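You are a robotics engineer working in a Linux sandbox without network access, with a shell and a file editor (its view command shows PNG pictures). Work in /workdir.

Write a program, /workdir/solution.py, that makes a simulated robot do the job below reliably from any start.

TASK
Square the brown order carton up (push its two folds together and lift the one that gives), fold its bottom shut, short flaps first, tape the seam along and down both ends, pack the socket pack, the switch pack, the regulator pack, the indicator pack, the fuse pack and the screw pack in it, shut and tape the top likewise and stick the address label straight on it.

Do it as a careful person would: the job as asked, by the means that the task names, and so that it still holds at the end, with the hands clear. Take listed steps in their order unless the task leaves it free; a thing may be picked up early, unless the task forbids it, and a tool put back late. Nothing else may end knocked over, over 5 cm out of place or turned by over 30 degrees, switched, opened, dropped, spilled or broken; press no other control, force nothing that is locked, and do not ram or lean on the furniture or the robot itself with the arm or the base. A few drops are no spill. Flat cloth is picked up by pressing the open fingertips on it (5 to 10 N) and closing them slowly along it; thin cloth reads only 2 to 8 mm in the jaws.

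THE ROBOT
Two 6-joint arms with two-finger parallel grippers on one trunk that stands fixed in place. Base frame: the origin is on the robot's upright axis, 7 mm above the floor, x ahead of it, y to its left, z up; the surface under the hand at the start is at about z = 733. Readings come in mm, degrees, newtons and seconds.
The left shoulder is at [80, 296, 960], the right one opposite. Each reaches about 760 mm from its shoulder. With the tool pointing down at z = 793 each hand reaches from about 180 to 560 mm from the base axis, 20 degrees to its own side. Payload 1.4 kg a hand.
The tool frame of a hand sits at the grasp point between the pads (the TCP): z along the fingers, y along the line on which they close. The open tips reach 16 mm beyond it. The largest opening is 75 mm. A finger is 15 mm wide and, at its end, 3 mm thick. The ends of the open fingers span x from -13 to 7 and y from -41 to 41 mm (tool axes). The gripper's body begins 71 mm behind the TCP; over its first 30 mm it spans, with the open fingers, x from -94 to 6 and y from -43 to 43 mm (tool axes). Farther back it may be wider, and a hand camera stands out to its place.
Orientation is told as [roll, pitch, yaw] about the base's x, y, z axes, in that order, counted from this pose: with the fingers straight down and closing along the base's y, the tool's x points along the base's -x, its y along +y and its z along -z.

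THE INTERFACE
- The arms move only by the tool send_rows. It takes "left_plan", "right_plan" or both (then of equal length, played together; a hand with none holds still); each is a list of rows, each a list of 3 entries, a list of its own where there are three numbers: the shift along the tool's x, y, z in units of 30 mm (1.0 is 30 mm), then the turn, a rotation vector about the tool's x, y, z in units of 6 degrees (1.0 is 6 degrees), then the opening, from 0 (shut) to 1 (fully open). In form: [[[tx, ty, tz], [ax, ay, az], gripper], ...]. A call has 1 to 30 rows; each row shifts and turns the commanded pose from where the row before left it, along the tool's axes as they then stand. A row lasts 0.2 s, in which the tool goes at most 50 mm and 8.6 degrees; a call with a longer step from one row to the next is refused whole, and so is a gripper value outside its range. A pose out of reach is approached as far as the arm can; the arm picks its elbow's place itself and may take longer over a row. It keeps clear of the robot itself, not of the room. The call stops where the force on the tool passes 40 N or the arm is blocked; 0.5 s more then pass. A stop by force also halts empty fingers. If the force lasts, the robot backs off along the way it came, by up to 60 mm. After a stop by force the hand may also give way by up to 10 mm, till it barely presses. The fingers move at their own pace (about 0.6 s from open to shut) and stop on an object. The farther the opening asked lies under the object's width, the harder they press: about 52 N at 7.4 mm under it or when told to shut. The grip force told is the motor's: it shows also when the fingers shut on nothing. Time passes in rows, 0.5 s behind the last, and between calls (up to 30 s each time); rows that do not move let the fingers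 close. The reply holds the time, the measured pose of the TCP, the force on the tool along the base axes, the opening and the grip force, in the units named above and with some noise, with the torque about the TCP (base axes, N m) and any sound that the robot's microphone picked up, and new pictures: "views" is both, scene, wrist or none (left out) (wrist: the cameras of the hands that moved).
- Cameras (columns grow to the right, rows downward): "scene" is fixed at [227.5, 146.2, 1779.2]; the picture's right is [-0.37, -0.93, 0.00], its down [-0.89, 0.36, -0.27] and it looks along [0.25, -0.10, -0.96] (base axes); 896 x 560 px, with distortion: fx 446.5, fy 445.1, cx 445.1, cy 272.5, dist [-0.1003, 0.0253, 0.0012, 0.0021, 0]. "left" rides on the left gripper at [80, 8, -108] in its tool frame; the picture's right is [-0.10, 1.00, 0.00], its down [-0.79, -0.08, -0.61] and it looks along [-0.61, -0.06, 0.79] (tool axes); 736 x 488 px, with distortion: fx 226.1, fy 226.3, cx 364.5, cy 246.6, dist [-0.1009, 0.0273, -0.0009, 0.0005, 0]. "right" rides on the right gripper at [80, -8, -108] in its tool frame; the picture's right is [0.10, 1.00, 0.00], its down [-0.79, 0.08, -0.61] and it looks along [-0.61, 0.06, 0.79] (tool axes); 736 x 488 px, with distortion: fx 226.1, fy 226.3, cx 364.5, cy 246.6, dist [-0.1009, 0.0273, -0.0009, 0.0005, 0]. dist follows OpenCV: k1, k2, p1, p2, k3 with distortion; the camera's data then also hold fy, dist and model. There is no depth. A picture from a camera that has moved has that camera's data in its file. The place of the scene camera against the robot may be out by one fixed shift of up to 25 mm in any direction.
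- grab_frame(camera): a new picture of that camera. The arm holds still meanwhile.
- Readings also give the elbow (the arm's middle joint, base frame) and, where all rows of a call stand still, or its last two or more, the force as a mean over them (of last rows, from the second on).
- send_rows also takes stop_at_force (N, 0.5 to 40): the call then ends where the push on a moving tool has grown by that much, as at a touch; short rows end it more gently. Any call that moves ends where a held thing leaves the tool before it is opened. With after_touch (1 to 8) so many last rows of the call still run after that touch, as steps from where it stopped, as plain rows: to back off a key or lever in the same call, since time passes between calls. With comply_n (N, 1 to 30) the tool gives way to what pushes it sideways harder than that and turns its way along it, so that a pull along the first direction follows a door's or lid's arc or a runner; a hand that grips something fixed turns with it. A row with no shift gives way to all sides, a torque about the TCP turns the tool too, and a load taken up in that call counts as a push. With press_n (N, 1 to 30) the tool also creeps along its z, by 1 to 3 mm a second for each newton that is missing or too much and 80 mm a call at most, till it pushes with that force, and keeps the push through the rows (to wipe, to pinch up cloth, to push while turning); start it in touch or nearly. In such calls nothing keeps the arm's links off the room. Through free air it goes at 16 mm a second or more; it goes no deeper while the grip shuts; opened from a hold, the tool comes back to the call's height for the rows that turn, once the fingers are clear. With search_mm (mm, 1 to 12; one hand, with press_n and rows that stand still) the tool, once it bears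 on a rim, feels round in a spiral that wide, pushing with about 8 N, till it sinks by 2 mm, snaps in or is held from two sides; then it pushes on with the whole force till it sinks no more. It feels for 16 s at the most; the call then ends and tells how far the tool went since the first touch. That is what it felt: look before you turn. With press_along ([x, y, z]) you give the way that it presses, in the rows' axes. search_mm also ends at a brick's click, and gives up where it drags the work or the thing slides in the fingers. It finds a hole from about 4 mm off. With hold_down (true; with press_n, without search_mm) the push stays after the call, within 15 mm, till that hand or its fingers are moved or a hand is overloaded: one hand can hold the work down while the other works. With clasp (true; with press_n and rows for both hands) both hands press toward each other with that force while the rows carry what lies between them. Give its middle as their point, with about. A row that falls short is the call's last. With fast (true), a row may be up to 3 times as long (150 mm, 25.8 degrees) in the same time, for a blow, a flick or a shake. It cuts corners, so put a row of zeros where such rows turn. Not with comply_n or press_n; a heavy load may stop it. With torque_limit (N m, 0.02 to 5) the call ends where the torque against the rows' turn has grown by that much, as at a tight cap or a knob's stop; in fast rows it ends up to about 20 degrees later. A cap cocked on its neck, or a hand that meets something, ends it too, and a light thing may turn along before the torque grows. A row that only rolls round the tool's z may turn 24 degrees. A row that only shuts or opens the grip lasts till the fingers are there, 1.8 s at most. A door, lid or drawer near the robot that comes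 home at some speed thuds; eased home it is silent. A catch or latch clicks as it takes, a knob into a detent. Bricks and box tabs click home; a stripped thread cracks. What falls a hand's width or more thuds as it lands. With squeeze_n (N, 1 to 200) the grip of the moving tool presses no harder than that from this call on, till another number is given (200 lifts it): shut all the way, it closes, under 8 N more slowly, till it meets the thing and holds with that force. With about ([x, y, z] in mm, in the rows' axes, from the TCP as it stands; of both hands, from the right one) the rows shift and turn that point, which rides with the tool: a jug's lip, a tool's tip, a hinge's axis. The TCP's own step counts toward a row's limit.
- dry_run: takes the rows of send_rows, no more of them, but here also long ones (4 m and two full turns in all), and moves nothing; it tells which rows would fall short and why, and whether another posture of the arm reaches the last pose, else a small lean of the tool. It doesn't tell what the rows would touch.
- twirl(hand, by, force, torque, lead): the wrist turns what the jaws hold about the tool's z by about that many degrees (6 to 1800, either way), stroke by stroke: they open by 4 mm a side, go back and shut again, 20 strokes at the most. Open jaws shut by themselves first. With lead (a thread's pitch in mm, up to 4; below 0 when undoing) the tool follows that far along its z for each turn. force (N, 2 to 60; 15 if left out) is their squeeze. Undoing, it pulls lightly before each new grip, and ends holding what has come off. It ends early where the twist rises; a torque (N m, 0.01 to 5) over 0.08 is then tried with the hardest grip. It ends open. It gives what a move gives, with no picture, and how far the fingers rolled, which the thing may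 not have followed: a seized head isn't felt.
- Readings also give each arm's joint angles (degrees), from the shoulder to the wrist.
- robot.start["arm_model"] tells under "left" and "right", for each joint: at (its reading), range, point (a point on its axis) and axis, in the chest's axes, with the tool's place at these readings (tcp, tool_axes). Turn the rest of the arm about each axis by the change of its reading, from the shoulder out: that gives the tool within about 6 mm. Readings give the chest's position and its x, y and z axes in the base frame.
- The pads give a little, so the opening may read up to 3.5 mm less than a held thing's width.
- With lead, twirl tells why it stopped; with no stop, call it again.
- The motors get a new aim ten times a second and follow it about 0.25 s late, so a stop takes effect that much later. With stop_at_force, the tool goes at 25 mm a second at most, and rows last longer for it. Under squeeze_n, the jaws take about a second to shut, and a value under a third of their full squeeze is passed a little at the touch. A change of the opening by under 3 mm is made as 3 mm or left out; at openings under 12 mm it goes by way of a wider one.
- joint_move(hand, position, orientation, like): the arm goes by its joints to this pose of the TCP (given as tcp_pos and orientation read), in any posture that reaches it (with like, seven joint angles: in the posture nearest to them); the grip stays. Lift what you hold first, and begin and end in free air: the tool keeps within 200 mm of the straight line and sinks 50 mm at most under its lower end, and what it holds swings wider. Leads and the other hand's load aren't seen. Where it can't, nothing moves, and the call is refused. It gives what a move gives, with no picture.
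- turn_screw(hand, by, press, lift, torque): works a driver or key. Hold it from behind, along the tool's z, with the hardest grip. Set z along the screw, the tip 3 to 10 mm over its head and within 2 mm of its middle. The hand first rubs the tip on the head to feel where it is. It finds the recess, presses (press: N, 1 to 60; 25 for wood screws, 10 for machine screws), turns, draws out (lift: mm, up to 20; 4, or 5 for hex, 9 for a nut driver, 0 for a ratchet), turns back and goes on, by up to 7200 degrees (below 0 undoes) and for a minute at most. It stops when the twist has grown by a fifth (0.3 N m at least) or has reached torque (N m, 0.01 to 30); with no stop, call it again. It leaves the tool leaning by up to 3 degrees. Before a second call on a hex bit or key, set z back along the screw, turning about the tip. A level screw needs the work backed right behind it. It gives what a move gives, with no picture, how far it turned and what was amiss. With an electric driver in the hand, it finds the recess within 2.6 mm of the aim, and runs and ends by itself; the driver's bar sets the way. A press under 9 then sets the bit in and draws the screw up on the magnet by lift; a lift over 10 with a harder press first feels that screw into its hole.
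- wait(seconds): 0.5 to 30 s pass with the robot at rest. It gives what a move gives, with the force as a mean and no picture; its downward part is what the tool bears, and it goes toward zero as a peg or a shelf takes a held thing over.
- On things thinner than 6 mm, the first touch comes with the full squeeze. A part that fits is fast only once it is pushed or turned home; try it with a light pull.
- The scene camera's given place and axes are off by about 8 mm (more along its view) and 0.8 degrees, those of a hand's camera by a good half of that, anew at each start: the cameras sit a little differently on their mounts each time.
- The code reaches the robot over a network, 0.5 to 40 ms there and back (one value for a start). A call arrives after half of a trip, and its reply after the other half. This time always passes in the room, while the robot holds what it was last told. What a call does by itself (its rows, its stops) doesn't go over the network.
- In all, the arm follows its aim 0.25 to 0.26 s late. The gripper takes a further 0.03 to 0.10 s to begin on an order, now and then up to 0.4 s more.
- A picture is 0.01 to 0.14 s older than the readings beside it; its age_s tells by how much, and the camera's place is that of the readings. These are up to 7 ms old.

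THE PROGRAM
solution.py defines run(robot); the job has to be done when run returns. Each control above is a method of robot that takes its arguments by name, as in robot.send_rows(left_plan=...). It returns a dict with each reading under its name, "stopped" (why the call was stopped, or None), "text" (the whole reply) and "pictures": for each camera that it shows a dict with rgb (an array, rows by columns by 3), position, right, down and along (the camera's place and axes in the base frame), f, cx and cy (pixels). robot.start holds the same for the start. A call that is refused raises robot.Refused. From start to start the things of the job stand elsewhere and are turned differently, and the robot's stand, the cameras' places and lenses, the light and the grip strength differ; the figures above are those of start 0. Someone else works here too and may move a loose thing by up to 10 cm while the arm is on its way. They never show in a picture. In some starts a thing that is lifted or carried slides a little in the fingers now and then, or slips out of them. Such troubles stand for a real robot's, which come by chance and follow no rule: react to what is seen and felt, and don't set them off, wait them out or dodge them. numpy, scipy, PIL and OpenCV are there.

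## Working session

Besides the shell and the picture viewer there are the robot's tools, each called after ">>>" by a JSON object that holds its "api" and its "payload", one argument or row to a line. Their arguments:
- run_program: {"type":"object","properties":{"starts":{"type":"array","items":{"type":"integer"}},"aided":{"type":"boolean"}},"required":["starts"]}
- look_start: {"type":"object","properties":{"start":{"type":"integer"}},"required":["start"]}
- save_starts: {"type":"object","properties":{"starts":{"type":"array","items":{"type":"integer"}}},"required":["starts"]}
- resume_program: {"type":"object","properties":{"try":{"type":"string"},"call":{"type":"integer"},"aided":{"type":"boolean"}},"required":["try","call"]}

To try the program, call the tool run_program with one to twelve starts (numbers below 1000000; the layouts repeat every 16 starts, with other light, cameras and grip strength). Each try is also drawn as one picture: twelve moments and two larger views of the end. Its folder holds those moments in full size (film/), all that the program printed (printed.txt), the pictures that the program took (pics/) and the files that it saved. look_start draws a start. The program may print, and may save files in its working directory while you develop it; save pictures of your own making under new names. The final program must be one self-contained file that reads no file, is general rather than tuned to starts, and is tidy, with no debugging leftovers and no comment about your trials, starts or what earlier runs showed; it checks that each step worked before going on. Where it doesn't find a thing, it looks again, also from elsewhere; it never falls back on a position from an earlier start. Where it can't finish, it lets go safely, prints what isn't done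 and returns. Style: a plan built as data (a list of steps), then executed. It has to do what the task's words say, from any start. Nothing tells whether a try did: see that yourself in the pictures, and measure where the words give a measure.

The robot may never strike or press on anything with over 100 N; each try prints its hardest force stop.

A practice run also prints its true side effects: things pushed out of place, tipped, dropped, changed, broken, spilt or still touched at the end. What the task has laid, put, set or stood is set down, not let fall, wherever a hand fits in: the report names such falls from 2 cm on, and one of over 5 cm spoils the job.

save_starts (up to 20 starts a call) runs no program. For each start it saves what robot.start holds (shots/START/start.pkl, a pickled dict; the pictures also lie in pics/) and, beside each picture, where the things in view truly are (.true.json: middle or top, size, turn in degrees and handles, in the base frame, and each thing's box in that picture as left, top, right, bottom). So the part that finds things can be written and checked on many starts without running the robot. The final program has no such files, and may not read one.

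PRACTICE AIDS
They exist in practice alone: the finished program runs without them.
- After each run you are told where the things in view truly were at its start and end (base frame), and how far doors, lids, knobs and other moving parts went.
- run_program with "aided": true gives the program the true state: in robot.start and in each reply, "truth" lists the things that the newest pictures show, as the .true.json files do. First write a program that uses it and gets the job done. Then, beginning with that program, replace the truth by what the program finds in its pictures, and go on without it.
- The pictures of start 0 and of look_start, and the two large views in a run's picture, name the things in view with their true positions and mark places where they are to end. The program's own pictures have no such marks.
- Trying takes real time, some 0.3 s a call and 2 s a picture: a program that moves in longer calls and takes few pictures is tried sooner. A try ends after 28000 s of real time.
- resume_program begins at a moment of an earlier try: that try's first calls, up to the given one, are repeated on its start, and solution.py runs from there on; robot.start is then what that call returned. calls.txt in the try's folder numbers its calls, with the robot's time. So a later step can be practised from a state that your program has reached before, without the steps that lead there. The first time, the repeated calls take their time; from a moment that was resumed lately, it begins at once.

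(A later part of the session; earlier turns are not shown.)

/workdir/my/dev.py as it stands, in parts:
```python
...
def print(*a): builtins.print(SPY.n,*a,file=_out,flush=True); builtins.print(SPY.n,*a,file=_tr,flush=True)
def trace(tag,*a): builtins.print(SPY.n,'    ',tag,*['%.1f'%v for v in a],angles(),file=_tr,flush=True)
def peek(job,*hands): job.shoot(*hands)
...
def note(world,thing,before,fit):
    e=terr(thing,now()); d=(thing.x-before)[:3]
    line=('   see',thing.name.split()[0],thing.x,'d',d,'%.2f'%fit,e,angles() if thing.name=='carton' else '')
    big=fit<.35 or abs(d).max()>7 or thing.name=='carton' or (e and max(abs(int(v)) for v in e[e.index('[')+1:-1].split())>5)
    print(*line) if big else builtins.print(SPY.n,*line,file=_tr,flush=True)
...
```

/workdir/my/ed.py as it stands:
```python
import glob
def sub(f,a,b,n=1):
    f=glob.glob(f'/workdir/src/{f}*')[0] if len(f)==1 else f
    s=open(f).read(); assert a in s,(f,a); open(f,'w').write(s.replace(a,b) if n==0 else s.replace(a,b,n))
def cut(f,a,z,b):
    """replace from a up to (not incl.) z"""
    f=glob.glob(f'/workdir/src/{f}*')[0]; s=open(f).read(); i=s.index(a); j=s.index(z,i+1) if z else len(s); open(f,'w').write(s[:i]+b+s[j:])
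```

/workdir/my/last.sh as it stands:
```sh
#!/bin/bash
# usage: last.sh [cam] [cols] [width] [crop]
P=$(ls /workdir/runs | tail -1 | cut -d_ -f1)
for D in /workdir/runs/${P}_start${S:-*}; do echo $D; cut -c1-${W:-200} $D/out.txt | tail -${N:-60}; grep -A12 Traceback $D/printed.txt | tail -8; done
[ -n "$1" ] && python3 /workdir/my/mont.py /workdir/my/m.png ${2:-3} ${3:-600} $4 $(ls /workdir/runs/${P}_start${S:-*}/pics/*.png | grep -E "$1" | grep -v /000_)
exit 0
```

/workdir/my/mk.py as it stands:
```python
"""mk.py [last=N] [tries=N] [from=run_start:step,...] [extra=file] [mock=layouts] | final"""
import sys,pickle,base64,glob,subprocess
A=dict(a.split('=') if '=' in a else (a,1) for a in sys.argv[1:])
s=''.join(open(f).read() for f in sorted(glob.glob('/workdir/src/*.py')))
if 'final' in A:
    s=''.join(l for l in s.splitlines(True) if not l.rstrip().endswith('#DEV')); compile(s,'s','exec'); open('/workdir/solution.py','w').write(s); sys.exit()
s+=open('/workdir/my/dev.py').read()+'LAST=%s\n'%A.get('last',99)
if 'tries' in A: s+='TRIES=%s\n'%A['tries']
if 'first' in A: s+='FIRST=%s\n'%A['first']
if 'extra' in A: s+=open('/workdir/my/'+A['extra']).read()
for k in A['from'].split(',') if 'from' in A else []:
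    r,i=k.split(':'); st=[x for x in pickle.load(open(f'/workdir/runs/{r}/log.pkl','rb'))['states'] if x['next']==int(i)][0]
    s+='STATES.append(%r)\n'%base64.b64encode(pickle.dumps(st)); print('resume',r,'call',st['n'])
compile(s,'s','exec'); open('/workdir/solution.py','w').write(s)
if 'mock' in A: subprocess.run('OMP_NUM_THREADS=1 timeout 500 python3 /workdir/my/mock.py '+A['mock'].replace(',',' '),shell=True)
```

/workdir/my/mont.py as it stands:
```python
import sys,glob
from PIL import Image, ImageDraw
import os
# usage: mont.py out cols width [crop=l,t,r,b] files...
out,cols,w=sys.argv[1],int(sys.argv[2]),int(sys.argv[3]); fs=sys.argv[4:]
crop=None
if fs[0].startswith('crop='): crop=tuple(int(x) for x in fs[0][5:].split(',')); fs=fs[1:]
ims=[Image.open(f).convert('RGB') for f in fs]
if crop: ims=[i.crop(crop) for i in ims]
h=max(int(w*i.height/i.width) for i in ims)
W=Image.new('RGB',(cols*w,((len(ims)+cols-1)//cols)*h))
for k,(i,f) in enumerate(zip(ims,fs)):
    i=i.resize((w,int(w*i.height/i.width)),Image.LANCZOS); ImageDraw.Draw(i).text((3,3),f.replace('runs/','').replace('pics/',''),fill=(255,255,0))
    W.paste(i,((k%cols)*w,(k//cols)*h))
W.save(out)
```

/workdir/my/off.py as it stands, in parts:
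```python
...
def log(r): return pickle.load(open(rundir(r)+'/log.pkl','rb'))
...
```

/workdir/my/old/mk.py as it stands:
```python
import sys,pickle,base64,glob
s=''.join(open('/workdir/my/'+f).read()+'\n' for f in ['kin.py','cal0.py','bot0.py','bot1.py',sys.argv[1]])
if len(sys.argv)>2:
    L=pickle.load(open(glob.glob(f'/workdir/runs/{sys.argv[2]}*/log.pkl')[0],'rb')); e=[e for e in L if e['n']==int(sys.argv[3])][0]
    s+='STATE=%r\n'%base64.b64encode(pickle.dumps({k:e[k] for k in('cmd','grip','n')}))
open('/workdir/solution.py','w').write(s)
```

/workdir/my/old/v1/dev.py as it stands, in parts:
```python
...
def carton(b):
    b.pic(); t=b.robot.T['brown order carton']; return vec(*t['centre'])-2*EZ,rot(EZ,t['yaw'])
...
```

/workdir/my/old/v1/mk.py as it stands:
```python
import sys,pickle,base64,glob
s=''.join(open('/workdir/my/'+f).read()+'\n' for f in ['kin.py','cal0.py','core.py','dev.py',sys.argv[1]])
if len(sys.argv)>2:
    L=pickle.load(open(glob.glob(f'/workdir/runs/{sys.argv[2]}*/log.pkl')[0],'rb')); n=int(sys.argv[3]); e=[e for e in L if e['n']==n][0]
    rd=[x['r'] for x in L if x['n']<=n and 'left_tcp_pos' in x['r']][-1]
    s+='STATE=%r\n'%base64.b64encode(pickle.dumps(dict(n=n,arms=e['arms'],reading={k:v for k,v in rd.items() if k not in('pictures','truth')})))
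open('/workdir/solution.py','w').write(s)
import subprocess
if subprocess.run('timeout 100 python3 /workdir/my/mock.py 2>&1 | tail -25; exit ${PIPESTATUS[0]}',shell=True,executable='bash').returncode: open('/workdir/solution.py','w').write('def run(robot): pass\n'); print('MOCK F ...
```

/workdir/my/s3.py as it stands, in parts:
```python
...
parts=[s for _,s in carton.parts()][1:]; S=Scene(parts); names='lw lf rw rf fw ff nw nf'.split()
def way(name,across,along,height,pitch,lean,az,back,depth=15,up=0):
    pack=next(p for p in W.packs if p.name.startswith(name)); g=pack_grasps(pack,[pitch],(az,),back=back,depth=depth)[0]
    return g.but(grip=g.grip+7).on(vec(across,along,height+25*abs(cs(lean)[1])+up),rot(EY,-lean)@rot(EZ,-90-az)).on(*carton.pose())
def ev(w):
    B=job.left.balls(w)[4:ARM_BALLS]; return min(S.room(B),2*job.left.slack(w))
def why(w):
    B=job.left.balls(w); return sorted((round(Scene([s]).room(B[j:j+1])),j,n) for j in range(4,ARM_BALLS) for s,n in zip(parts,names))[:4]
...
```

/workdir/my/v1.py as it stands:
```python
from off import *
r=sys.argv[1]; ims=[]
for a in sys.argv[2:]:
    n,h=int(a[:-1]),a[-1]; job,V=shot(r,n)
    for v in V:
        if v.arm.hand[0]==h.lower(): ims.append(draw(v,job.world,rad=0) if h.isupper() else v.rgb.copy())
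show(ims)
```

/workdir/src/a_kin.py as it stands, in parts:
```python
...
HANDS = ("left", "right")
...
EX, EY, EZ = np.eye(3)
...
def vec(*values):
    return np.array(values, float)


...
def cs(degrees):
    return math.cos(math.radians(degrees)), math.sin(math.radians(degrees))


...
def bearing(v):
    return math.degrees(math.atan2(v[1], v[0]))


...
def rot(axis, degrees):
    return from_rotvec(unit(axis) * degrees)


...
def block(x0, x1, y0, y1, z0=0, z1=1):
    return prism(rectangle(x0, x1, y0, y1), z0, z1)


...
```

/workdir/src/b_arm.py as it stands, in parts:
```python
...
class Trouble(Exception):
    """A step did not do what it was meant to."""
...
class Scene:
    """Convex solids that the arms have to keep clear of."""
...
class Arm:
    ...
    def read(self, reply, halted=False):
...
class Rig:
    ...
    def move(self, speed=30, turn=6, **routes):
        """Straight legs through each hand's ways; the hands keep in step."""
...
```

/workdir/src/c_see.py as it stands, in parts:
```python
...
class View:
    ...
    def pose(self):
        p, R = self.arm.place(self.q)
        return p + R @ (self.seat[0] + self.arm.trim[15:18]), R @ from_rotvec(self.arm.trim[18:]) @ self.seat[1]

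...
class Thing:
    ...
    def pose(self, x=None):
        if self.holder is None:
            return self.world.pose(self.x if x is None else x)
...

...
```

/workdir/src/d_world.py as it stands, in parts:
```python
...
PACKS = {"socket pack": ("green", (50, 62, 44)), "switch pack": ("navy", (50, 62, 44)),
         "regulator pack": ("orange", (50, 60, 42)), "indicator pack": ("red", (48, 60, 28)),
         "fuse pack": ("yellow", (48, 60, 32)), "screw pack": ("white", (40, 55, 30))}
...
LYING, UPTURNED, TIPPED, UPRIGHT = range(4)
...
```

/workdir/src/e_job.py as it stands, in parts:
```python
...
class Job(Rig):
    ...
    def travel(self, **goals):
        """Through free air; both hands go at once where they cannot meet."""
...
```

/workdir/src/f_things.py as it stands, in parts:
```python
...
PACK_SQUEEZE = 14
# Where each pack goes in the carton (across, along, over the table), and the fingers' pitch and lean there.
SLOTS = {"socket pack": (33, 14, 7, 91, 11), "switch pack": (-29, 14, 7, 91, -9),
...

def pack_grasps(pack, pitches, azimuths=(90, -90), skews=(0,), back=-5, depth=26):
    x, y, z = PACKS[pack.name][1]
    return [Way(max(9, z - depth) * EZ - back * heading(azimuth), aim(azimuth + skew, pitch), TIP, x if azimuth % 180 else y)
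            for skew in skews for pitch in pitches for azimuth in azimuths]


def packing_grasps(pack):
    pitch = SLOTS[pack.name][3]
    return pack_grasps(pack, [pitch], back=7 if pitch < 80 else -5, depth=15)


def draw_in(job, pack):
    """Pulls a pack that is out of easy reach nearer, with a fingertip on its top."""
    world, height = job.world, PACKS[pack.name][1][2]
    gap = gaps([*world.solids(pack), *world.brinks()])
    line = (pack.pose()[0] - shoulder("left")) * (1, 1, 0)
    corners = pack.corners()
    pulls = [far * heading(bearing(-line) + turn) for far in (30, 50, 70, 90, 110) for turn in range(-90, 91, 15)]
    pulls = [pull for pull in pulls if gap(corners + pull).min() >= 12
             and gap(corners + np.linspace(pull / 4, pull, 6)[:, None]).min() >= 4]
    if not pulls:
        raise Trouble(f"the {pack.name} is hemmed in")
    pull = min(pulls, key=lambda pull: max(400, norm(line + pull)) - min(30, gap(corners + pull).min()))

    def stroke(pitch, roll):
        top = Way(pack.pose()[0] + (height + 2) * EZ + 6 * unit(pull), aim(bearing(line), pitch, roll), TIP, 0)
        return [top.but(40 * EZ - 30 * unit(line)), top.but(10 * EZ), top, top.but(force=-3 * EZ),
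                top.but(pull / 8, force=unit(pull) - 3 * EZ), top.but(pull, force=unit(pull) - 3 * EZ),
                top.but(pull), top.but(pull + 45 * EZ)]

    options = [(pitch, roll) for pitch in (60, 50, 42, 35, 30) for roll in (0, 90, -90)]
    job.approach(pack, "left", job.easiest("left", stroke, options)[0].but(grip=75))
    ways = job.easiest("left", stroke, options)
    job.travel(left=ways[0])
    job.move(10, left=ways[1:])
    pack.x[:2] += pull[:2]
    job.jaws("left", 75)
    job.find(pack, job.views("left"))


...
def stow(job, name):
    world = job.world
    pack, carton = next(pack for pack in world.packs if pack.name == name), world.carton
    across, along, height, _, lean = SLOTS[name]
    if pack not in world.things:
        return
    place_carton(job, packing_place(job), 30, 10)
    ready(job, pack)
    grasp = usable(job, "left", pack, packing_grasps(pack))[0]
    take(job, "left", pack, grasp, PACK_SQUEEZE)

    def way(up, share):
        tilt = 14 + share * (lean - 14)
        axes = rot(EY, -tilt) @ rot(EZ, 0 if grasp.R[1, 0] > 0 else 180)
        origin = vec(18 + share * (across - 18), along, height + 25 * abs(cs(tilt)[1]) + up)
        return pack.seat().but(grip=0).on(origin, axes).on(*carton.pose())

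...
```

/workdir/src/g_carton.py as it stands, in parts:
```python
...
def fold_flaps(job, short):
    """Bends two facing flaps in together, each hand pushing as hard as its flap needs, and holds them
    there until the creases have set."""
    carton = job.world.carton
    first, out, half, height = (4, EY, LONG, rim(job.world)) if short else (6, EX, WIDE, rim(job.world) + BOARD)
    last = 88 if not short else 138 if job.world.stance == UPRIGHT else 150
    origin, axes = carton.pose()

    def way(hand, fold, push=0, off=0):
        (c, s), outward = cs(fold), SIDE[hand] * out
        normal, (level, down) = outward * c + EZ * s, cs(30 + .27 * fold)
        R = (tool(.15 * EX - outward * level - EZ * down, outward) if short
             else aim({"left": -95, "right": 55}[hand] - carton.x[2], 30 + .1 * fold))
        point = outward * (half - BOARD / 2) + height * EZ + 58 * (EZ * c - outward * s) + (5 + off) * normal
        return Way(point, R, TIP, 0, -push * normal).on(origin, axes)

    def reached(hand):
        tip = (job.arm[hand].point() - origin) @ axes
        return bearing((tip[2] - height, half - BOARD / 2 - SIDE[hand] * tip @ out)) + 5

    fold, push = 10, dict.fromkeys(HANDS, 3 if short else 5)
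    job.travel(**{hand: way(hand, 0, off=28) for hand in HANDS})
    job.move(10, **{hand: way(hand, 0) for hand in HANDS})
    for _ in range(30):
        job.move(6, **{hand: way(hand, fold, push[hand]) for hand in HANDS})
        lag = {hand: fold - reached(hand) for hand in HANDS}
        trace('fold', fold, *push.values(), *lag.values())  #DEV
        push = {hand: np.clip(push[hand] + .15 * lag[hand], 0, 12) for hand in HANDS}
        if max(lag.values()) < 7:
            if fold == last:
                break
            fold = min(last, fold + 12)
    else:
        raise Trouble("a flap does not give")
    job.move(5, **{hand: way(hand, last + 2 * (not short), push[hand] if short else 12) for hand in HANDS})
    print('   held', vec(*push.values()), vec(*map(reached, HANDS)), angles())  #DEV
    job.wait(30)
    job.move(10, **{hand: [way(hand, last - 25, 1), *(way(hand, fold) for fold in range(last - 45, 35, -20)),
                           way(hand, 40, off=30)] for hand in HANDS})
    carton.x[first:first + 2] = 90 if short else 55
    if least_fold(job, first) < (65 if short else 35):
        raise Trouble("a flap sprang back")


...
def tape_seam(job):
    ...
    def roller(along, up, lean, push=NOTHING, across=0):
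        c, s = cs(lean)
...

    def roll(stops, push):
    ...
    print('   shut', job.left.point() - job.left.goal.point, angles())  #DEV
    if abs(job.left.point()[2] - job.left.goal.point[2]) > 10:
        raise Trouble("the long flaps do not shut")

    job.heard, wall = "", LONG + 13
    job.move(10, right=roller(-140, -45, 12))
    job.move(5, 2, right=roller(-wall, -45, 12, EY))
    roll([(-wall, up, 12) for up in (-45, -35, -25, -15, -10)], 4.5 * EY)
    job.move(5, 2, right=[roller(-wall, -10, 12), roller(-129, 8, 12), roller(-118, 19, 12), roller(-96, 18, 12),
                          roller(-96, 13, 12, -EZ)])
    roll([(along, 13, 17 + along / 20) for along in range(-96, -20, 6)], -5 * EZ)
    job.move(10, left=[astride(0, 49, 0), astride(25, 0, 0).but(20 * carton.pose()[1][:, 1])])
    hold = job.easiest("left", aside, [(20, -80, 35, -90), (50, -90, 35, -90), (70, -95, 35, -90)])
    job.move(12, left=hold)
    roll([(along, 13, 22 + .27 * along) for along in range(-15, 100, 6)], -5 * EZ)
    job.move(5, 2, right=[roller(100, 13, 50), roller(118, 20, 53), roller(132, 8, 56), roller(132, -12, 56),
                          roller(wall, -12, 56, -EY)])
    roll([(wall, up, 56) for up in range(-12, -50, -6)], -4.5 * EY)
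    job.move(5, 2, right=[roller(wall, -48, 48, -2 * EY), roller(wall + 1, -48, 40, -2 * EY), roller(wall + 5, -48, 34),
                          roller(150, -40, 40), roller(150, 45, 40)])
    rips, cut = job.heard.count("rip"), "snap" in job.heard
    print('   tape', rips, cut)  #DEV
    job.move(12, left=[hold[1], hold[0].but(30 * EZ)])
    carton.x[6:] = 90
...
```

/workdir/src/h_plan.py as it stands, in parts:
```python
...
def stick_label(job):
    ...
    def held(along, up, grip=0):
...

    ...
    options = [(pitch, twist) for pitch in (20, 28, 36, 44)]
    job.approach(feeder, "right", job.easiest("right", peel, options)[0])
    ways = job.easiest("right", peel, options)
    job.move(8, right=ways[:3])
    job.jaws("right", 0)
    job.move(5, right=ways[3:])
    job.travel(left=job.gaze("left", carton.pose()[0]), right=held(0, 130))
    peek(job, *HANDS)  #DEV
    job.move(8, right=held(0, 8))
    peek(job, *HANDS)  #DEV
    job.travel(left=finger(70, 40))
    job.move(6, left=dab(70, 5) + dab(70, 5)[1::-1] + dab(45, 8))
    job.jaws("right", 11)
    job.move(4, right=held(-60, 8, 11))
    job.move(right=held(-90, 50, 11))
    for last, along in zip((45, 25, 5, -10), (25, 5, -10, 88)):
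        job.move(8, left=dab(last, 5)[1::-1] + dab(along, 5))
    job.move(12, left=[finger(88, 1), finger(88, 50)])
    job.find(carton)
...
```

```bash
cd /workdir/my; cat > s4.py <<'E'
import s3
from s3 import *
base=list(parts); bn=list(names)
def arrange(*A):
  parts[:]=base; names[:]=bn; print()
  for a in A:
    s3.S=Scene(parts)
    e,p,l,b=max((min(10,ev(way(*a[:4],p,l,a[4],b)))-.1*abs(l)-.05*abs(b),p,l,b) for p in range(56,100,3) for l in range(-21,22,3) if l*a[1]>=0 for b in(-5,7,14))
    w=way(*a[:4],p,l,a[4],b); print(a,p,l,b,round(ev(w)),why(w)[:3])
    x,y,z=next(v[1] for k,v in PACKS.items() if k.startswith(a[0])); x,y=(x,y) if a[4] else (y,x)
    parts.append(carton.pose()[0]+vec(*a[1:4])+block(-x/2,x/2,-y/2,y/2,0,z)); names.append(a[0])
arrange(('socket',31,27,7,0),('switch',-30,10,7,-90),('reg',31,-27,7,0),('ind',-30,-57,7,-90),('fuse',31,0,49,-90),('screw',-29,0,49,-90))
arrange(('socket',33,9,7,-90),('switch',-29,9,7,-90),('reg',32,3,49,0),('ind',-28,-60,7,-90),('fuse',32,-60,7,-90),('screw',-29,0,49,-90))
E
timeout 570 python3 s4.py
```

```text
('socket', 31, 27, 7, 0) 80 15 7 7 [(7, 17, 'lf'), (7, 18, 'lf'), (8, 4, 'ff')]
('switch', -30, 10, 7, -90) 71 -9 7 4 [(4, 5, 'nf'), (4, 5, 'nw'), (5, 7, 'nf')]
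('reg', 31, -27, 7, 0) 80 18 7 9 [(9, 19, 'nf'), (11, 9, 'nf'), (11, 9, 'nw')]
('ind', -30, -57, 7, -90) 68 -6 7 -2 [(-2, 5, 'nw'), (-1, 7, 'nf'), (-1, 7, 'nw')]
('fuse', 31, 0, 49, -90) 89 15 -5 10 [(10, 6, 'ff'), (11, 4, 'ff'), (12, 14, 'rf')]
('screw', -29, 0, 49, -90) 89 -12 -5 11 [(11, 7, 'nf'), (12, 5, 'nf'), (12, 14, 'rf')]

('socket', 33, 9, 7, -90) 92 18 -5 12 [(12, 17, 'lf'), (12, 20, 'rf'), (13, 19, 'nf')]
('switch', -29, 9, 7, -90) 71 -9 7 5 [(5, 5, 'nf'), (5, 5, 'nw'), (5, 17, 'lf')]
('reg', 32, 3, 49, 0) 89 18 -5 11 [(11, 6, 'ff'), (12, 4, 'ff'), (12, 17, 'lf')]
('ind', -28, -60, 7, -90) 59 -6 -5 -1 [(-1, 5, 'nw'), (-1, 20, 'ff'), (0, 11, 'reg')]
('fuse', 32, -60, 7, -90) 59 12 -5 2 [(2, 4, 'reg'), (3, 10, 'reg'), (4, 4, 'ff')]
('screw', -29, 0, 49, -90) 89 -12 -5 11 [(11, 7, 'nf'), (12, 5, 'nf'), (12, 14, 'rf')]
```

```bash
cd /workdir/my; python3 - <<'E'
from ed import *
cut('f','# Where each pack goes','def pack_grasps','''# Where each pack goes in the carton (across, along, over the table), the fingers' pitch and lean there, and the
# sides from which it may be taken. All stay out of the arcs through which the short flaps are over-bent.
SLOTS = {"socket pack": (35, 27, 7, 80, 18, (0, 180)), "switch pack": (-29, 8, 7, 71, -10, (90, -90)),
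         "regulator pack": (36, -27, 7, 80, 18, (0, 180)), "indicator pack": (-28, -57, 7, 66, -7, (90, -90)),
         "fuse pack": (31, 1, 50, 89, 12, (90, -90)), "screw pack": (-27, 2, 49, 89, -8, (90, -90))}


''')
cut('f','def packing_grasps','def draw_in','''def packing_grasps(pack):
    *_, pitch, _, sides = SLOTS[pack.name]
    return pack_grasps(pack, [pitch], sides, back=7 if pitch < 85 else -5, depth=15)


''')
sub('f','across, along, height, _, lean = SLOTS[name]','across, along, height, _, lean, _ = SLOTS[name]')
sub('f','rot(EZ, 0 if grasp.R[1, 0] > 0 else 180)','rot(EZ, 90 - bearing(grasp.R[:, 0]))')
sub('f','height + 25 * abs(cs(tilt)[1]) + up','height + grasp.grip / 2 * abs(cs(tilt)[1]) + up')
sub('g','''    last = 88 if not short else 138 if job.world.stance == UPRIGHT else 150
''','''    last = 149 if short else 88
''')
cut('g','    fold, push = 10, dict','    print(\'   held\'','''    fold, push = dict.fromkeys(HANDS, 10), dict.fromkeys(HANDS, 3 if short else 5)
    job.travel(**{hand: way(hand, 0, off=28) for hand in HANDS})
    job.move(10, **{hand: way(hand, 0) for hand in HANDS})
    for _ in range(24):
        job.move(6, **{hand: way(hand, fold[hand], push[hand]) for hand in HANDS})
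        lag = {hand: fold[hand] - reached(hand) for hand in HANDS}
        trace('fold', *fold.values(), *push.values(), *lag.values())  #DEV
        if max(map(abs, lag.values())) > 45:
            raise Trouble("a finger slid off its flap")
        if min(fold.values()) == last and max(lag.values()) < 7:
            break
        for hand in HANDS:
            push[hand] = np.clip(push[hand] + .15 * lag[hand], 0, 7 if short else 11)
            fold[hand] = min(last, fold[hand] + 12 * (lag[hand] < (7 if push[hand] < 9 else 2)))
    if min(map(reached, HANDS)) < last - 25:
        raise Trouble("a flap does not give")
    job.move(5, **{hand: way(hand, fold[hand] + 2 * (not short), push[hand] if short else 12) for hand in HANDS})
''')
E
V=1 N=400 python3 mk.py mock=9,5 | grep -E "^(1[5-9]|2[0-4]) |layout" | grep -E "slot|!near|!limit|stage"; python3 mk.py last=29 tries=2 from=073_start9:15
```

```text
15   !near r4-carton -15 r7-carton -14 r9-carton -14
15   slot [57, 32, 7, 7, 7] 25 [34 30 114 11 91 -60]
16   slot [66, 33, 4, 4, 3] 32 [30 38 98 39 68 -61]
17   slot [53, 29, 11, 11, 11] 23 [41 36 105 15 93 -54]
18   slot [64, 17, 6, -1, -5] 31 [37 41 97 28 66 -53]
18   !near l20-carton -5
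18   !near l5-carton 1
19   slot [44, 15, 13, 13, 13] 18 [40 39 90 37 97 -53]
20   slot [45, 16, 14, 13, 13] 19 [39 45 80 57 84 -54]
15   slot [52, 32, 7, 7, 7] 22 [33 29 112 16 89 -57]
16   slot [64, 33, 4, 4, 3] 29 [29 38 95 44 66 -58]
17   slot [47, 29, 11, 11, 11] 20 [39 35 102 20 91 -51]
18   slot [61, 17, 6, -1, -5] 29 [35 41 94 33 64 -50]
18   !near l20-carton -5
18   !near l5-carton 1
19   slot [37, 15, 13, 13, 13] 15 [39 39 87 42 94 -50]
20   slot [38, 16, 14, 13, 13] 16 [38 45 77 62 81 -51]
resume 073_start9 call 290
```

>>> {"api": "resume_program", "payload": {
  "try": "073_start9",
  "call": 290,
  "aided": true
}}

```text
start 9: the program ran to its end; ended at 1364 s after 275 calls; force stops 0; side effects: none; picture: runs/077_start9/film.png
truly, at the start (base frame, mm): brown order carton middle [393.0, 2.0, 735.0], turned -93.0 degrees; socket pack middle [305.0, 208.0, 755.0], turned -88.0 degrees; brown order carton inside top [346.0, 5.0, 811.0], turned -93.0 degrees; switch pack middle [317.0, 401.0, 755.0], turned 124.0 degrees; regulator pack middle [598.0, 79.0, 754.0], turned 57.0 degrees; indicator pack middle [490.0, 281.0, 747.0], turned 145.0 degrees; fuse pack middle [420.0, 174.0, 749.0], turned -61.0 degrees; screw pack middle [608.0, 161.0, 748.0], turned -24.0 degrees; address label middle [438.0, -506.0, 808.0], turned -93.0 degrees; brown order carton left bottom flap middle [308.0, 42.0, 741.0], turned to 0.0 degrees (shut 90.0, open 0.0); brown order carton left wall middle [395.0, 37.0, 741.0], turned to 2.0 degrees (shut 90.0, open 0.0); brown order carton back bottom flap middle [293.0, -142.0, 744.0], turned to 0.0 degrees (shut 90.0, open 0.0); brown order carton front bottom flap middle [302.0, 7.0, 735.0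], turned to 0.0 degrees (shut 90.0, open 0.0); brown order carton left top flap middle [482.0, 32.0, 741.0], turned to 0.0 degrees (shut 90.0, open 0.0); brown order carton back wall middle [384.0, -148.0, 744.0], turned to 178.0 degrees (shut 90.0, open 0.0); brown order carton front top flap middle [484.0, -3.0, 735.0], turned to 0.0 degrees (shut 90.0, open 0.0)
truly, at the end (base frame, mm): brown order carton middle [494.0, 6.0, 788.0], turned -93.0 degrees; address label middle [441.0, 7.0, 843.0], turned -2.0 degrees; red tape gun middle [372.0, -354.0, 762.0], turned -4.0 degrees; label feeder middle [464.0, -508.0, 770.0], turned -93.0 degrees; brown order carton left top flap middle [422.0, 80.0, 836.0], turned to 91.1 degrees (shut 90.0, open 0.0); brown order carton left wall middle [422.0, 118.0, 788.0], turned to 87.4 degrees (shut 90.0, open 0.0); brown order carton right top flap middle [412.0, -67.0, 835.0], turned to 93.5 degrees (shut 90.0, open 0.0); brown order carton right wall middle [412.0, -105.0, 788.0], turned to 87.4 degrees (shut 90.0, open 0.0); brown order carton back top flap middle [379.0, 5.0, 841.0], turned to 90.3 degrees (shut 90.0, open 0.0); brown order carton front top flap middle [456.0, 8.0, 841.0], turned to 90.3 degrees (shut 90.0, open 0.0); brown order carton back wall middle [341.0, 7.0, 788.0], turned to 92.6 degrees (shut 90.0, open 0.0)
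truly, parts that move: brown order carton left bottom flap turns from 90 (shut) to 0 (open) degrees: 0 at the start, 0 to 90.2 on the way, 89.7 at the end; brown order carton left wall turns from 90 (shut) to 0 (open) degrees: 2 at the start, 2 to 87.5 on the way, 87.4 at the end; brown order carton back bottom flap turns from 90 (shut) to 0 (open) degrees: 0 at the start, 0 to 90.3 on the way, 90 at the end; brown order carton front bottom flap turns from 90 (shut) to 0 (open) degrees: 0 at the start, 0 to 90.3 on the way, 90.2 at the end; brown order carton left top flap turns from 90 (shut) to 0 (open) degrees: 0 at the start, -6.6 to 150.5 on the way, 91.1 at the end; brown order carton back wall turns from 90 (shut) to 0 (open) degrees: 178 at the start, 92.5 to 178 on the way, 92.6 at the end; brown order carton front top flap turns from 90 (shut) to 0 (open) degrees: 0 at the start, 0 to 90.3 on the way, 90.3 at the end; brown order carton back top flap turns from 90 (shut) to 0 (open) degrees: 0.8 at the start, 0.5 to 90.4 on the way, 90.3 at the end
```

```bash
cd /workdir/my; N=150 W=150 ./last.sh | grep -vE "slot|took"
```

```text
/workdir/runs/077_start9
290 resumed 0.0 [array([-0, 0, 0]), array([0, 0, 0])]
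290 == 15 pack the socket pack t678 real 0
294    see carton [414 73 -0 93 3 1 4 1] d [4 -2 -0] 0.81 err [2 -4 -0] lw88 lb90
296    see socket [553 432 15] d [0 0 0] 0.00 err [25 60 1] 
298    see socket [528 373 13] d [-25 -60 -2] 0.53 err [-0 1 -1] 
298 pack the socket pack: the socket pack lies elsewhere now
308    see carton [414 74 -1 93 3 1 4 1] d [-0 1 -1] 0.64 err [2 -3 -1] 
308    see regulator [472 419 27] d [4 -12 9] 0.72 err [-0 1 -2] 
308   stage socket pack [527 373 14] [317 557 -45]
315    down [0 -0 -0] held err [-1 2 -3]
325    see socket [1 -1 -1] d [1 -1 -1] 0.32 held err [1 -1 -1] 
325    see carton [412 74 -1 93 3 1 4 1] d [-2 -0 1] 0.73 err [0 -4 -0] lw88
330 == 16 pack the switch pack t768 real 60
337    see carton [412 74 -1 93 3 1 4 1] d [0 1 -0] 0.73 err [0 -3 -1] lw88
342 == 17 pack the regulator pack t798 real 82
349    see carton [412 74 -1 93 3 1 4 1] d [-0 -0 -0] 0.76 err [0 -3 -1] lw88
354 == 18 pack the indicator pack t828 real 103
361    see carton [413 74 -1 93 3 1 4 1] d [1 0 -0] 0.74 err [1 -3 -1] rb90
366 == 19 pack the fuse pack t856 real 123
373    see fuse [5 -2 0] d [5 -2 0] 0.24 held err [-1 -0 -1] 
373    see carton [413 73 -1 93 3 1 4 1] d [0 -0 -0] 0.71 err [2 -4 -1] lw88
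378 == 20 pack the screw pack t885 real 146
387    see screw [0 0 0] d [0 0 0] 0.00 held err [1 2 1] 
387    see carton [414 73 -1 93 3 1 4 1] d [1 -0 0] 0.73 err [2 -4 -1] lw88
392 == 21 set the carton for the top flaps t921 real 173
397    see carton [421 12 1 93 3 1 4 1] d [-4 2 1] 0.81 err [2 -5 0] lw88 rb90
397 == 22 fold the short top flaps t941 real 185
413    held [3 3] [150 150] lw88 bb90 lb90 rb90 lt150 rt154
417    see carton [422 12 1 93 90 90 4 1] d [-0 -0 0] 0.73 err [3 -5 -0] lw88 rb90 lt92 rt94
417 == 23 turn the carton for the top seam t1000 real 248
421    see carton [431 -1 27 92 90 90 4 1] d [7 -1 -3] 0.73 err [3 -5 -0] lw88 bb90 lt92 rt94
423   !route right -4 (0, 2, 10, 1) [31, 67] [182 -204 1128]
425    see carton [415 -4 56 93 90 90 4 1] d [-10 7 -4] 0.71 err [4 -2 1] lw88 bb90 lt91 rt94
425 == 24 fold the long top flaps t1035 real 273
440    held [8 4] [90 89] lw87 bb90 bt90 lt91 rt94 ft90
444    see carton [408 -13 57 93 90 90 61 57] d [-0 -0 -0] 0.71 err [5 -3 0] lw87 bb90 bt53 lt91 rt94 ft53
444 == 25 tape the top seam t1093 real 330
452    see carton [407 -12 57 93 90 90 61 57] d [-1 2 0] 0.75 err [4 -2 0] lw87 bt53 lt91 rt94 ft53
454    shut [-6 6 -4] lw87 bb90 bt90 lt91 rt94 ft90
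506   >> ['heard: snap']
507    tape 17 True
512    down [-6 2 2] held err [2 1 -2]
517    see carton [408 -13 57 93 90 90 90 90] d [-0 0 0] 0.71 err [4 -2 0] lw87 bb90 bt90 lt91 rt94 ft90
517 == 26 set the carton for the label t1223 real 481
521    see carton [426 -1 43 92 90 90 90 90] d [10 5 13] 0.69 err [4 -5 -0] lw87 bb90 bt90 lt91 rt94 ft90
525    see carton [442 0 35 93 90 90 90 90] d [17 1 15] 0.67 err [4 -6 0] lw87 bb90 bt90 lt91 rt94 ft90
530    see carton [419 2 -3 92 90 90 90 90] d [-6 2 7] 0.67 err [0 -5 0] lw87 rb90 bt90 lt91 rt94 ft90
530 == 27 put the tape gun back t1269 real 519
538    down [1 -2 2] held err [4 1 3]
542 == 28 stick the address label on t1299 real 543
564    see carton [419 2 -2 92 90 90 90 90] d [0 1 0] 0.67 err [0 -5 1] lw87 rb90 bt90 lt91 rt94 ft90
564 == 29 take the hands away t1361 real 623
565 == end t1364 real 625
```

```bash
cd /workdir/my; python3 -c "
from off import *
print([e['n'] for e in log('077_start9')['shots']][-12:])"; grep -E "heard|roll" ../runs/077_start9/trace.txt | cut -c1-60 | awk '{printf "%s | ", $0}' | sed 's/lw87[^|]*//g; s/  */ /g; s/\[.heard: //g' | cut -c1-520;  grep -E "heard|roll" ../runs/077_start9/trace.txt | tail -14| cut -c1-60 | awk '{printf "%s | ", $0}' | sed 's/lw87[^|]*//g; s/  */ /g; s/\[.heard: //g'
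```

```text
[446, 452, 517, 521, 525, 530, 532, 542, 544, 550, 552, 564]
457 rip'] | 457 roll -126.5 -45.0 -2.2 4.4 -2.8 | 458 rip'] | 458 roll -126.5 -35.0 -3.4 4.3 -7.8 | 459 roll -126.5 -25.0 -1.8 4.4 -8.7 | 460 rip'] | 460 roll -126.5 -15.0 -0.8 4.3 -9.4 | 461 roll -126.5 -10.0 0.3 4.5 -9.6 | 463 rip'] | 463 roll -96.0 13.0 0.0 -0.5 -5.5 | 464 roll -90.0 13.0 1.7 -6.2 -5.5 | 465 roll -84.0 13.0 1.3 -8.1 -5.8 | 466 roll -78.0 13.0 1.0 -8.6 -6.0 | 467 rip'] | 467 roll -72.0 13.0 0.9 -9.9 -5.7 | 468 roll -66.0 13.0 0.4 -10.0 -5.7 | 469 roll -60.0 13.0 -0.5 -10.6 -5.8 | 470 rip'] | 470 
496 rip'] | 496 roll 93.0 13.0 -0.2 -7.6 -5.2 | 497 roll 99.0 13.0 1.0 -6.6 -5.1 | 499 rip'] lw88 bb90 bt90 lt91 rt94 ft90 | 499 roll 126.5 -12.0 -0.5 2.2 1.1 lw88 bb90 bt90 lt91 r | 500 roll 126.5 -18.0 0.2 1.8 3.6 lw88 bb90 bt90 lt91 rt | 501 roll 126.5 -24.0 0.2 1.9 3.6 | 502 rip'] | 502 roll 126.5 -30.0 0.3 2.0 5.1 | 503 roll 126.5 -36.0 1.1 1.9 5.1 | 504 roll 126.5 -42.0 0.9 2.2 5.4 | 505 rip'] | 505 roll 126.5 -48.0 -0.1 2.2 4.7 | 506 >> snap'] | 
```

View /workdir/runs/077_start9/film.png

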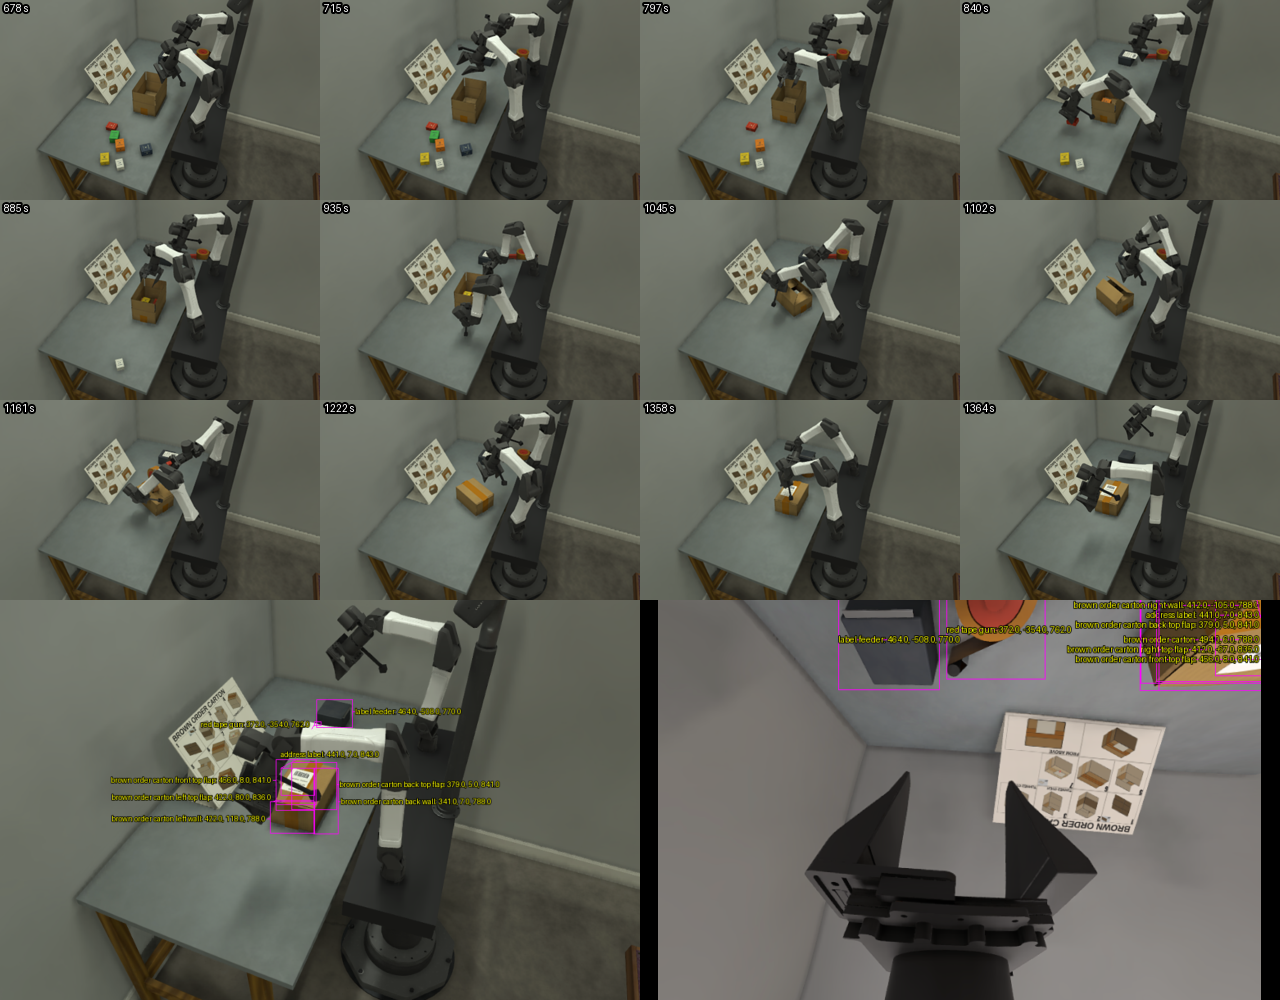

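```bash
cd /workdir/my; python3 v1.py 077_start9 544R 550r 550l 552r 564l 564r
```

```text
(no output)
```

View /workdir/my/m.png

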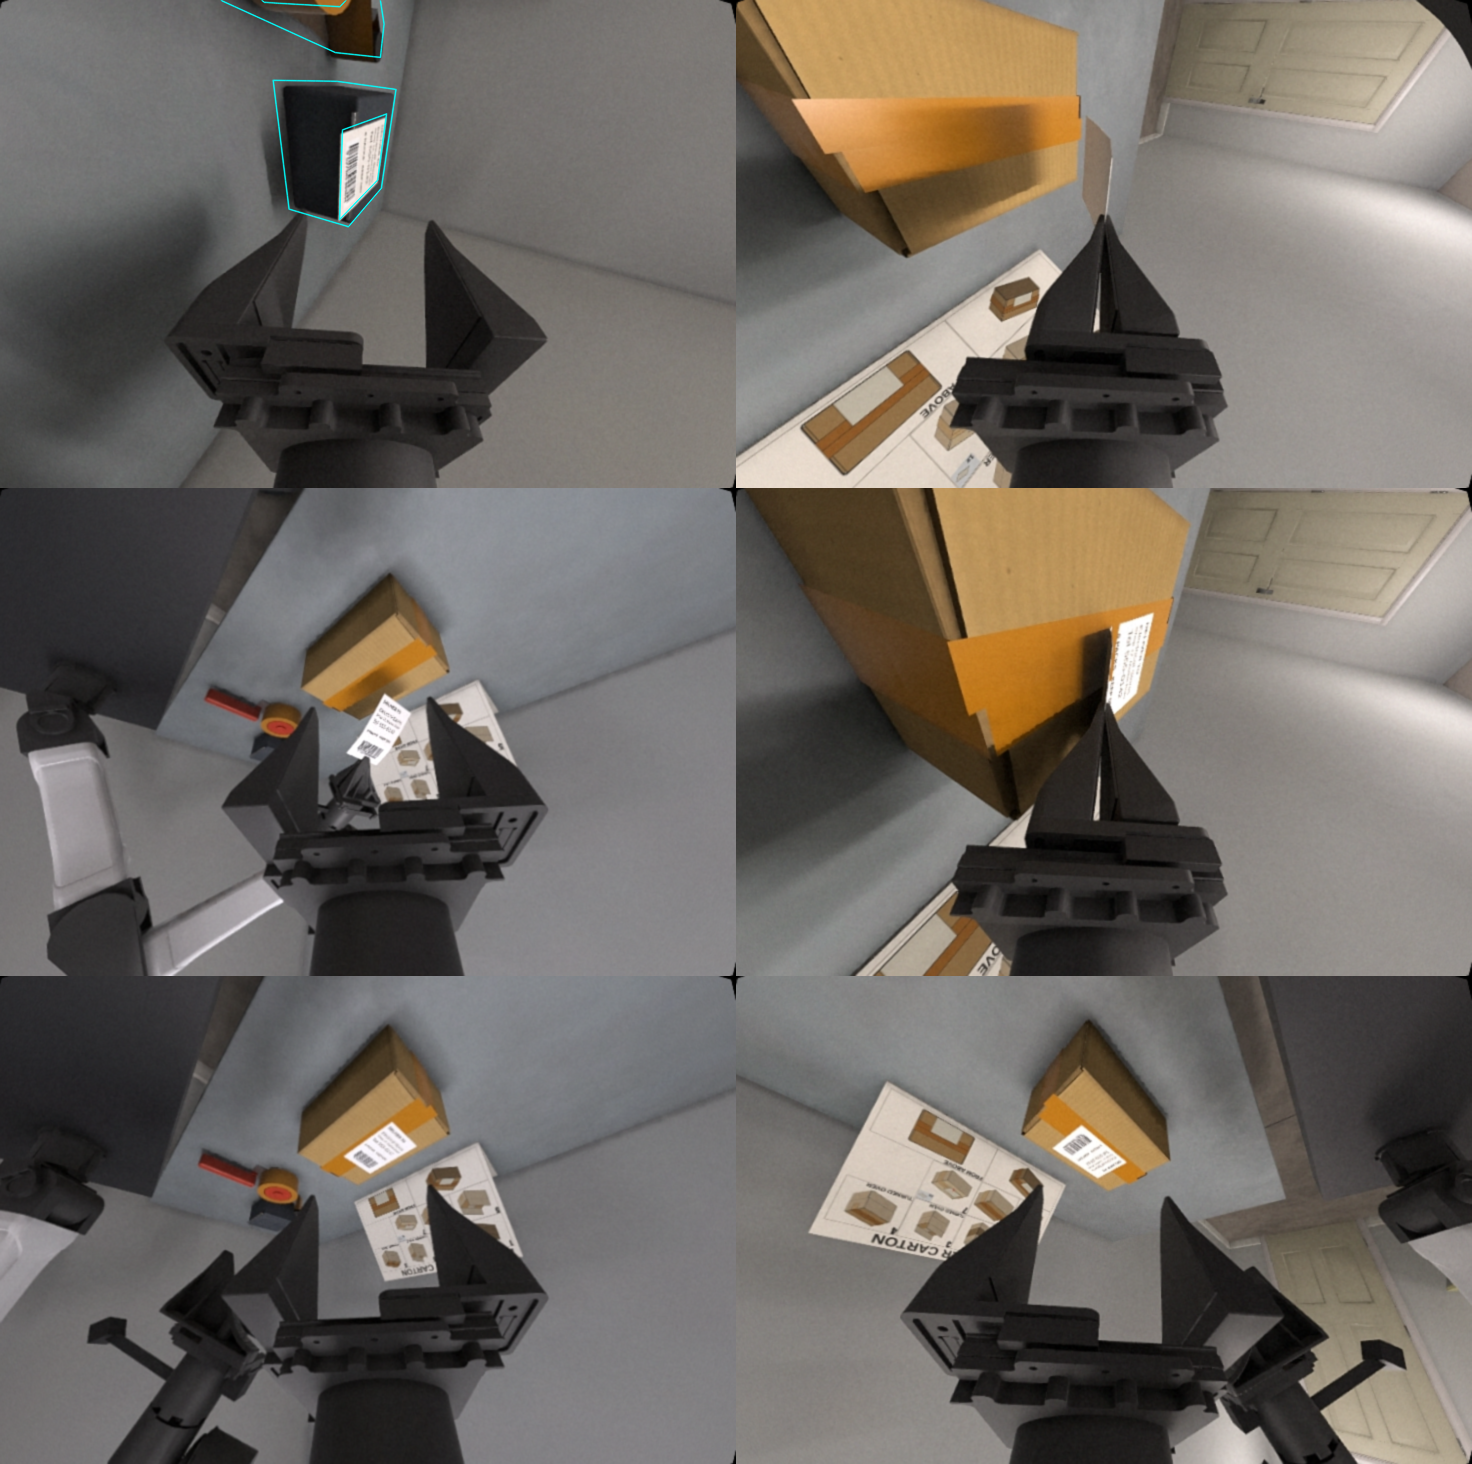

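```bash
cd /workdir/my; python3 - <<'E'
from ed import *
sub('g','''roller(-118, 19, 12), roller(-96, 18, 12),
                          roller(-96, 13, 12, -EZ)])
    roll([(along, 13, 17 + along / 20) for along in range(-96, -20, 6)]''','''roller(-118, 19, 12), roller(-99, 18, 12),
                          roller(-99, 13, 12, -EZ)])
    roll([(along, 13, 17 + along / 20) for along in range(-99, -20, 6)]''')
sub('g','range(-15, 100, 6)','range(-15, 106, 6)')
sub('g','roller(100, 13, 50)','roller(105, 13, 50)')
sub('g','''        if short else''' if 0 else '''    job.move(8, right=held(0, 8))
    peek(job, *HANDS)  #DEV
''','''    job.move(12, right=held(0, 40))
    peek(job, *HANDS)  #DEV
    job.move(8, right=held(0, 8))
''')
s=open('dev.py').read()
s=s.replace("big=fit<.35 or abs(d).max()>7 or thing.name=='carton' or","big=fit<(.1 if thing.holder else .35) or abs(d).max()>(12 if thing.name=='carton' else 7) or").replace("split())>5)","split())>7)")
open('dev.py','w').write(s)
E
cat > sum.sh <<'E'
#!/bin/bash
# short summary of the last batch
P=${P:-$(ls /workdir/runs | tail -1 | cut -d_ -f1)}
for D in /workdir/runs/${P}_start${S:-*}; do echo "--- $(basename $D)"; awk '$2=="=="&&$3!="end"{s=$3;next} /   |  (slot|stage|park|gauge|draw|!route)/&&!/tape [0-9]|label at/{next} {print s": "$0}' $D/out.txt | cut -c1-${W:-130} | head -${N:-14}; grep -A30 Traceback $D/printed.txt | tail -4; done
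E
chmod +x sum.sh; python3 mk.py mock=0,1,2,3,4,7 | grep -vE "park|draw|l20|l5-|r4-c"; python3 mk.py tries=3
```

```text
--- layout 0
1   !route right 4 (0, 1) [55, 4] [587 -322 822]
9   !route right -3 (0, 2, 7, 1) [32, 66] [182 -203 1123]
15   slot [58, 32, 7, 7, 7] 26 [33 32 111 15 92 -56]
16   slot [66, 33, 4, 4, 3] 32 [29 41 94 44 70 -57]
17   slot [52, 29, 11, 11, 11] 23 [40 38 101 19 94 -51]
18   slot [63, 17, 6, -1, -5] 30 [36 44 93 33 68 -49]
19   slot [44, 15, 13, 13, 13] 18 [39 41 87 41 98 -50]
20   slot [45, 16, 14, 13, 13] 19 [38 47 76 61 85 -50]
23   !route right -6 (0, 2, 9, 1) [32, 66] [182 -203 1123]
end == end t1156 real 13
--- layout 1
15   slot [49, 32, 7, 7, 7] 21 [32 32 108 20 90 -60]
16   slot [61, 33, 4, 4, 3] 27 [28 42 90 49 68 -61]
17   slot [43, 29, 11, 11, 11] 18 [38 38 98 24 92 -54]
18   slot [58, 17, 6, -1, -5] 27 [34 44 90 38 66 -53]
19   slot [33, 15, 13, 13, 13] 13 [38 42 83 46 96 -53]
20   slot [35, 16, 14, 13, 13] 14 [37 48 72 67 84 -54]
23   !route right -6 (0, 2, 9, 1) [32, 67] [182 -203 1135]
end == end t1206 real 13
--- layout 2
9   !route right 0 (0, 2, 7, 1) [32, 66] [182 -203 1141]
15   slot [51, 32, 7, 7, 7] 22 [33 28 112 16 90 -57]
16   slot [63, 33, 4, 4, 3] 28 [29 37 96 44 68 -58]
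17   slot [46, 29, 11, 11, 11] 19 [39 35 103 20 93 -51]
18   slot [62, 17, 6, -1, -5] 29 [35 40 95 33 66 -50]
19   slot [37, 15, 13, 13, 13] 15 [39 38 88 42 96 -50]
20   slot [38, 16, 14, 13, 13] 15 [38 44 78 62 83 -51]
23   !route right -4 (0, 2, 9, 1) [32, 67] [182 -203 1141]
end == end t1126 real 12
--- layout 3
15   slot [56, 32, 7, 7, 7] 24 [34 30 113 15 92 -57]
16   slot [66, 33, 4, 4, 3] 31 [29 39 96 42 69 -58]
17   slot [51, 29, 11, 11, 11] 22 [40 36 103 19 94 -51]
18   slot [63, 17, 6, -1, -5] 30 [36 42 95 32 67 -50]
19   slot [41, 15, 13, 13, 13] 17 [39 39 88 40 98 -50]
20   slot [43, 16, 14, 13, 13] 18 [38 45 78 60 85 -51]
23   !route right -6 (0, 2, 9, 1) [32, 67] [182 -203 1132]
end == end t1141 real 12
--- layout 4
15   slot [51, 32, 7, 7, 7] 22 [34 27 114 14 93 -50]
16   slot [63, 33, 4, 4, 3] 28 [30 36 98 41 70 -51]
17   slot [46, 29, 11, 11, 11] 19 [41 33 104 18 95 -44]
18   slot [63, 17, 6, -1, -5] 30 [37 39 97 30 68 -42]
19   slot [36, 15, 13, 13, 13] 15 [40 37 90 39 99 -43]
20   slot [38, 16, 14, 13, 13] 15 [39 43 80 58 86 -44]
23   !route right -5 (0, 2, 9, 1) [32, 67] [182 -203 1143]
end == end t1086 real 10
--- layout 7
9   !ease left 5 (40, 50, 0)
9   !route left 4 (0, 5, 1) [66, 5] [499 105 896]
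12   !ease left 5 (40, 50, 0)
15   !near r6-carton -13
15   slot [58, 32, 7, 7, 7] 25 [32 31 112 14 90 -55]
16   slot [66, 33, 4, 4, 3] 32 [28 40 95 43 67 -56]
17   slot [53, 29, 11, 11, 11] 23 [39 37 103 18 92 -49]
18   slot [64, 17, 6, -1, -5] 30 [35 43 95 32 65 -48]
19   slot [43, 15, 13, 13, 13] 18 [38 40 88 40 95 -48]
20   slot [45, 16, 14, 13, 13] 19 [37 46 78 60 83 -49]
23   !ease left 5 (40, 50, 0)
23   !route left 2 (0, 5, 1) [67, 5] [499 105 824]
23   !route right -7 (0, 2, 9, 1) [32, 67] [184 -200 1126]
26   !ease left -1 (13, 56, 0)
end == end t1144 real 12
Traceback (most recent call last):
  File "<stdin>", line 9, in <module>
  File "/workdir/my/ed.py", line 4, in sub
    s=open(f).read(); assert a in s,(f,a); open(f,'w').write(s.replace(a,b) if n==0 else s.replace(a,b,n))
                             ^^^^^^
AssertionError: ('/workdir/src/g_carton.py', '    job.move(8, right=held(0, 8))\n    peek(job, *HANDS)  #DEV\n')
```

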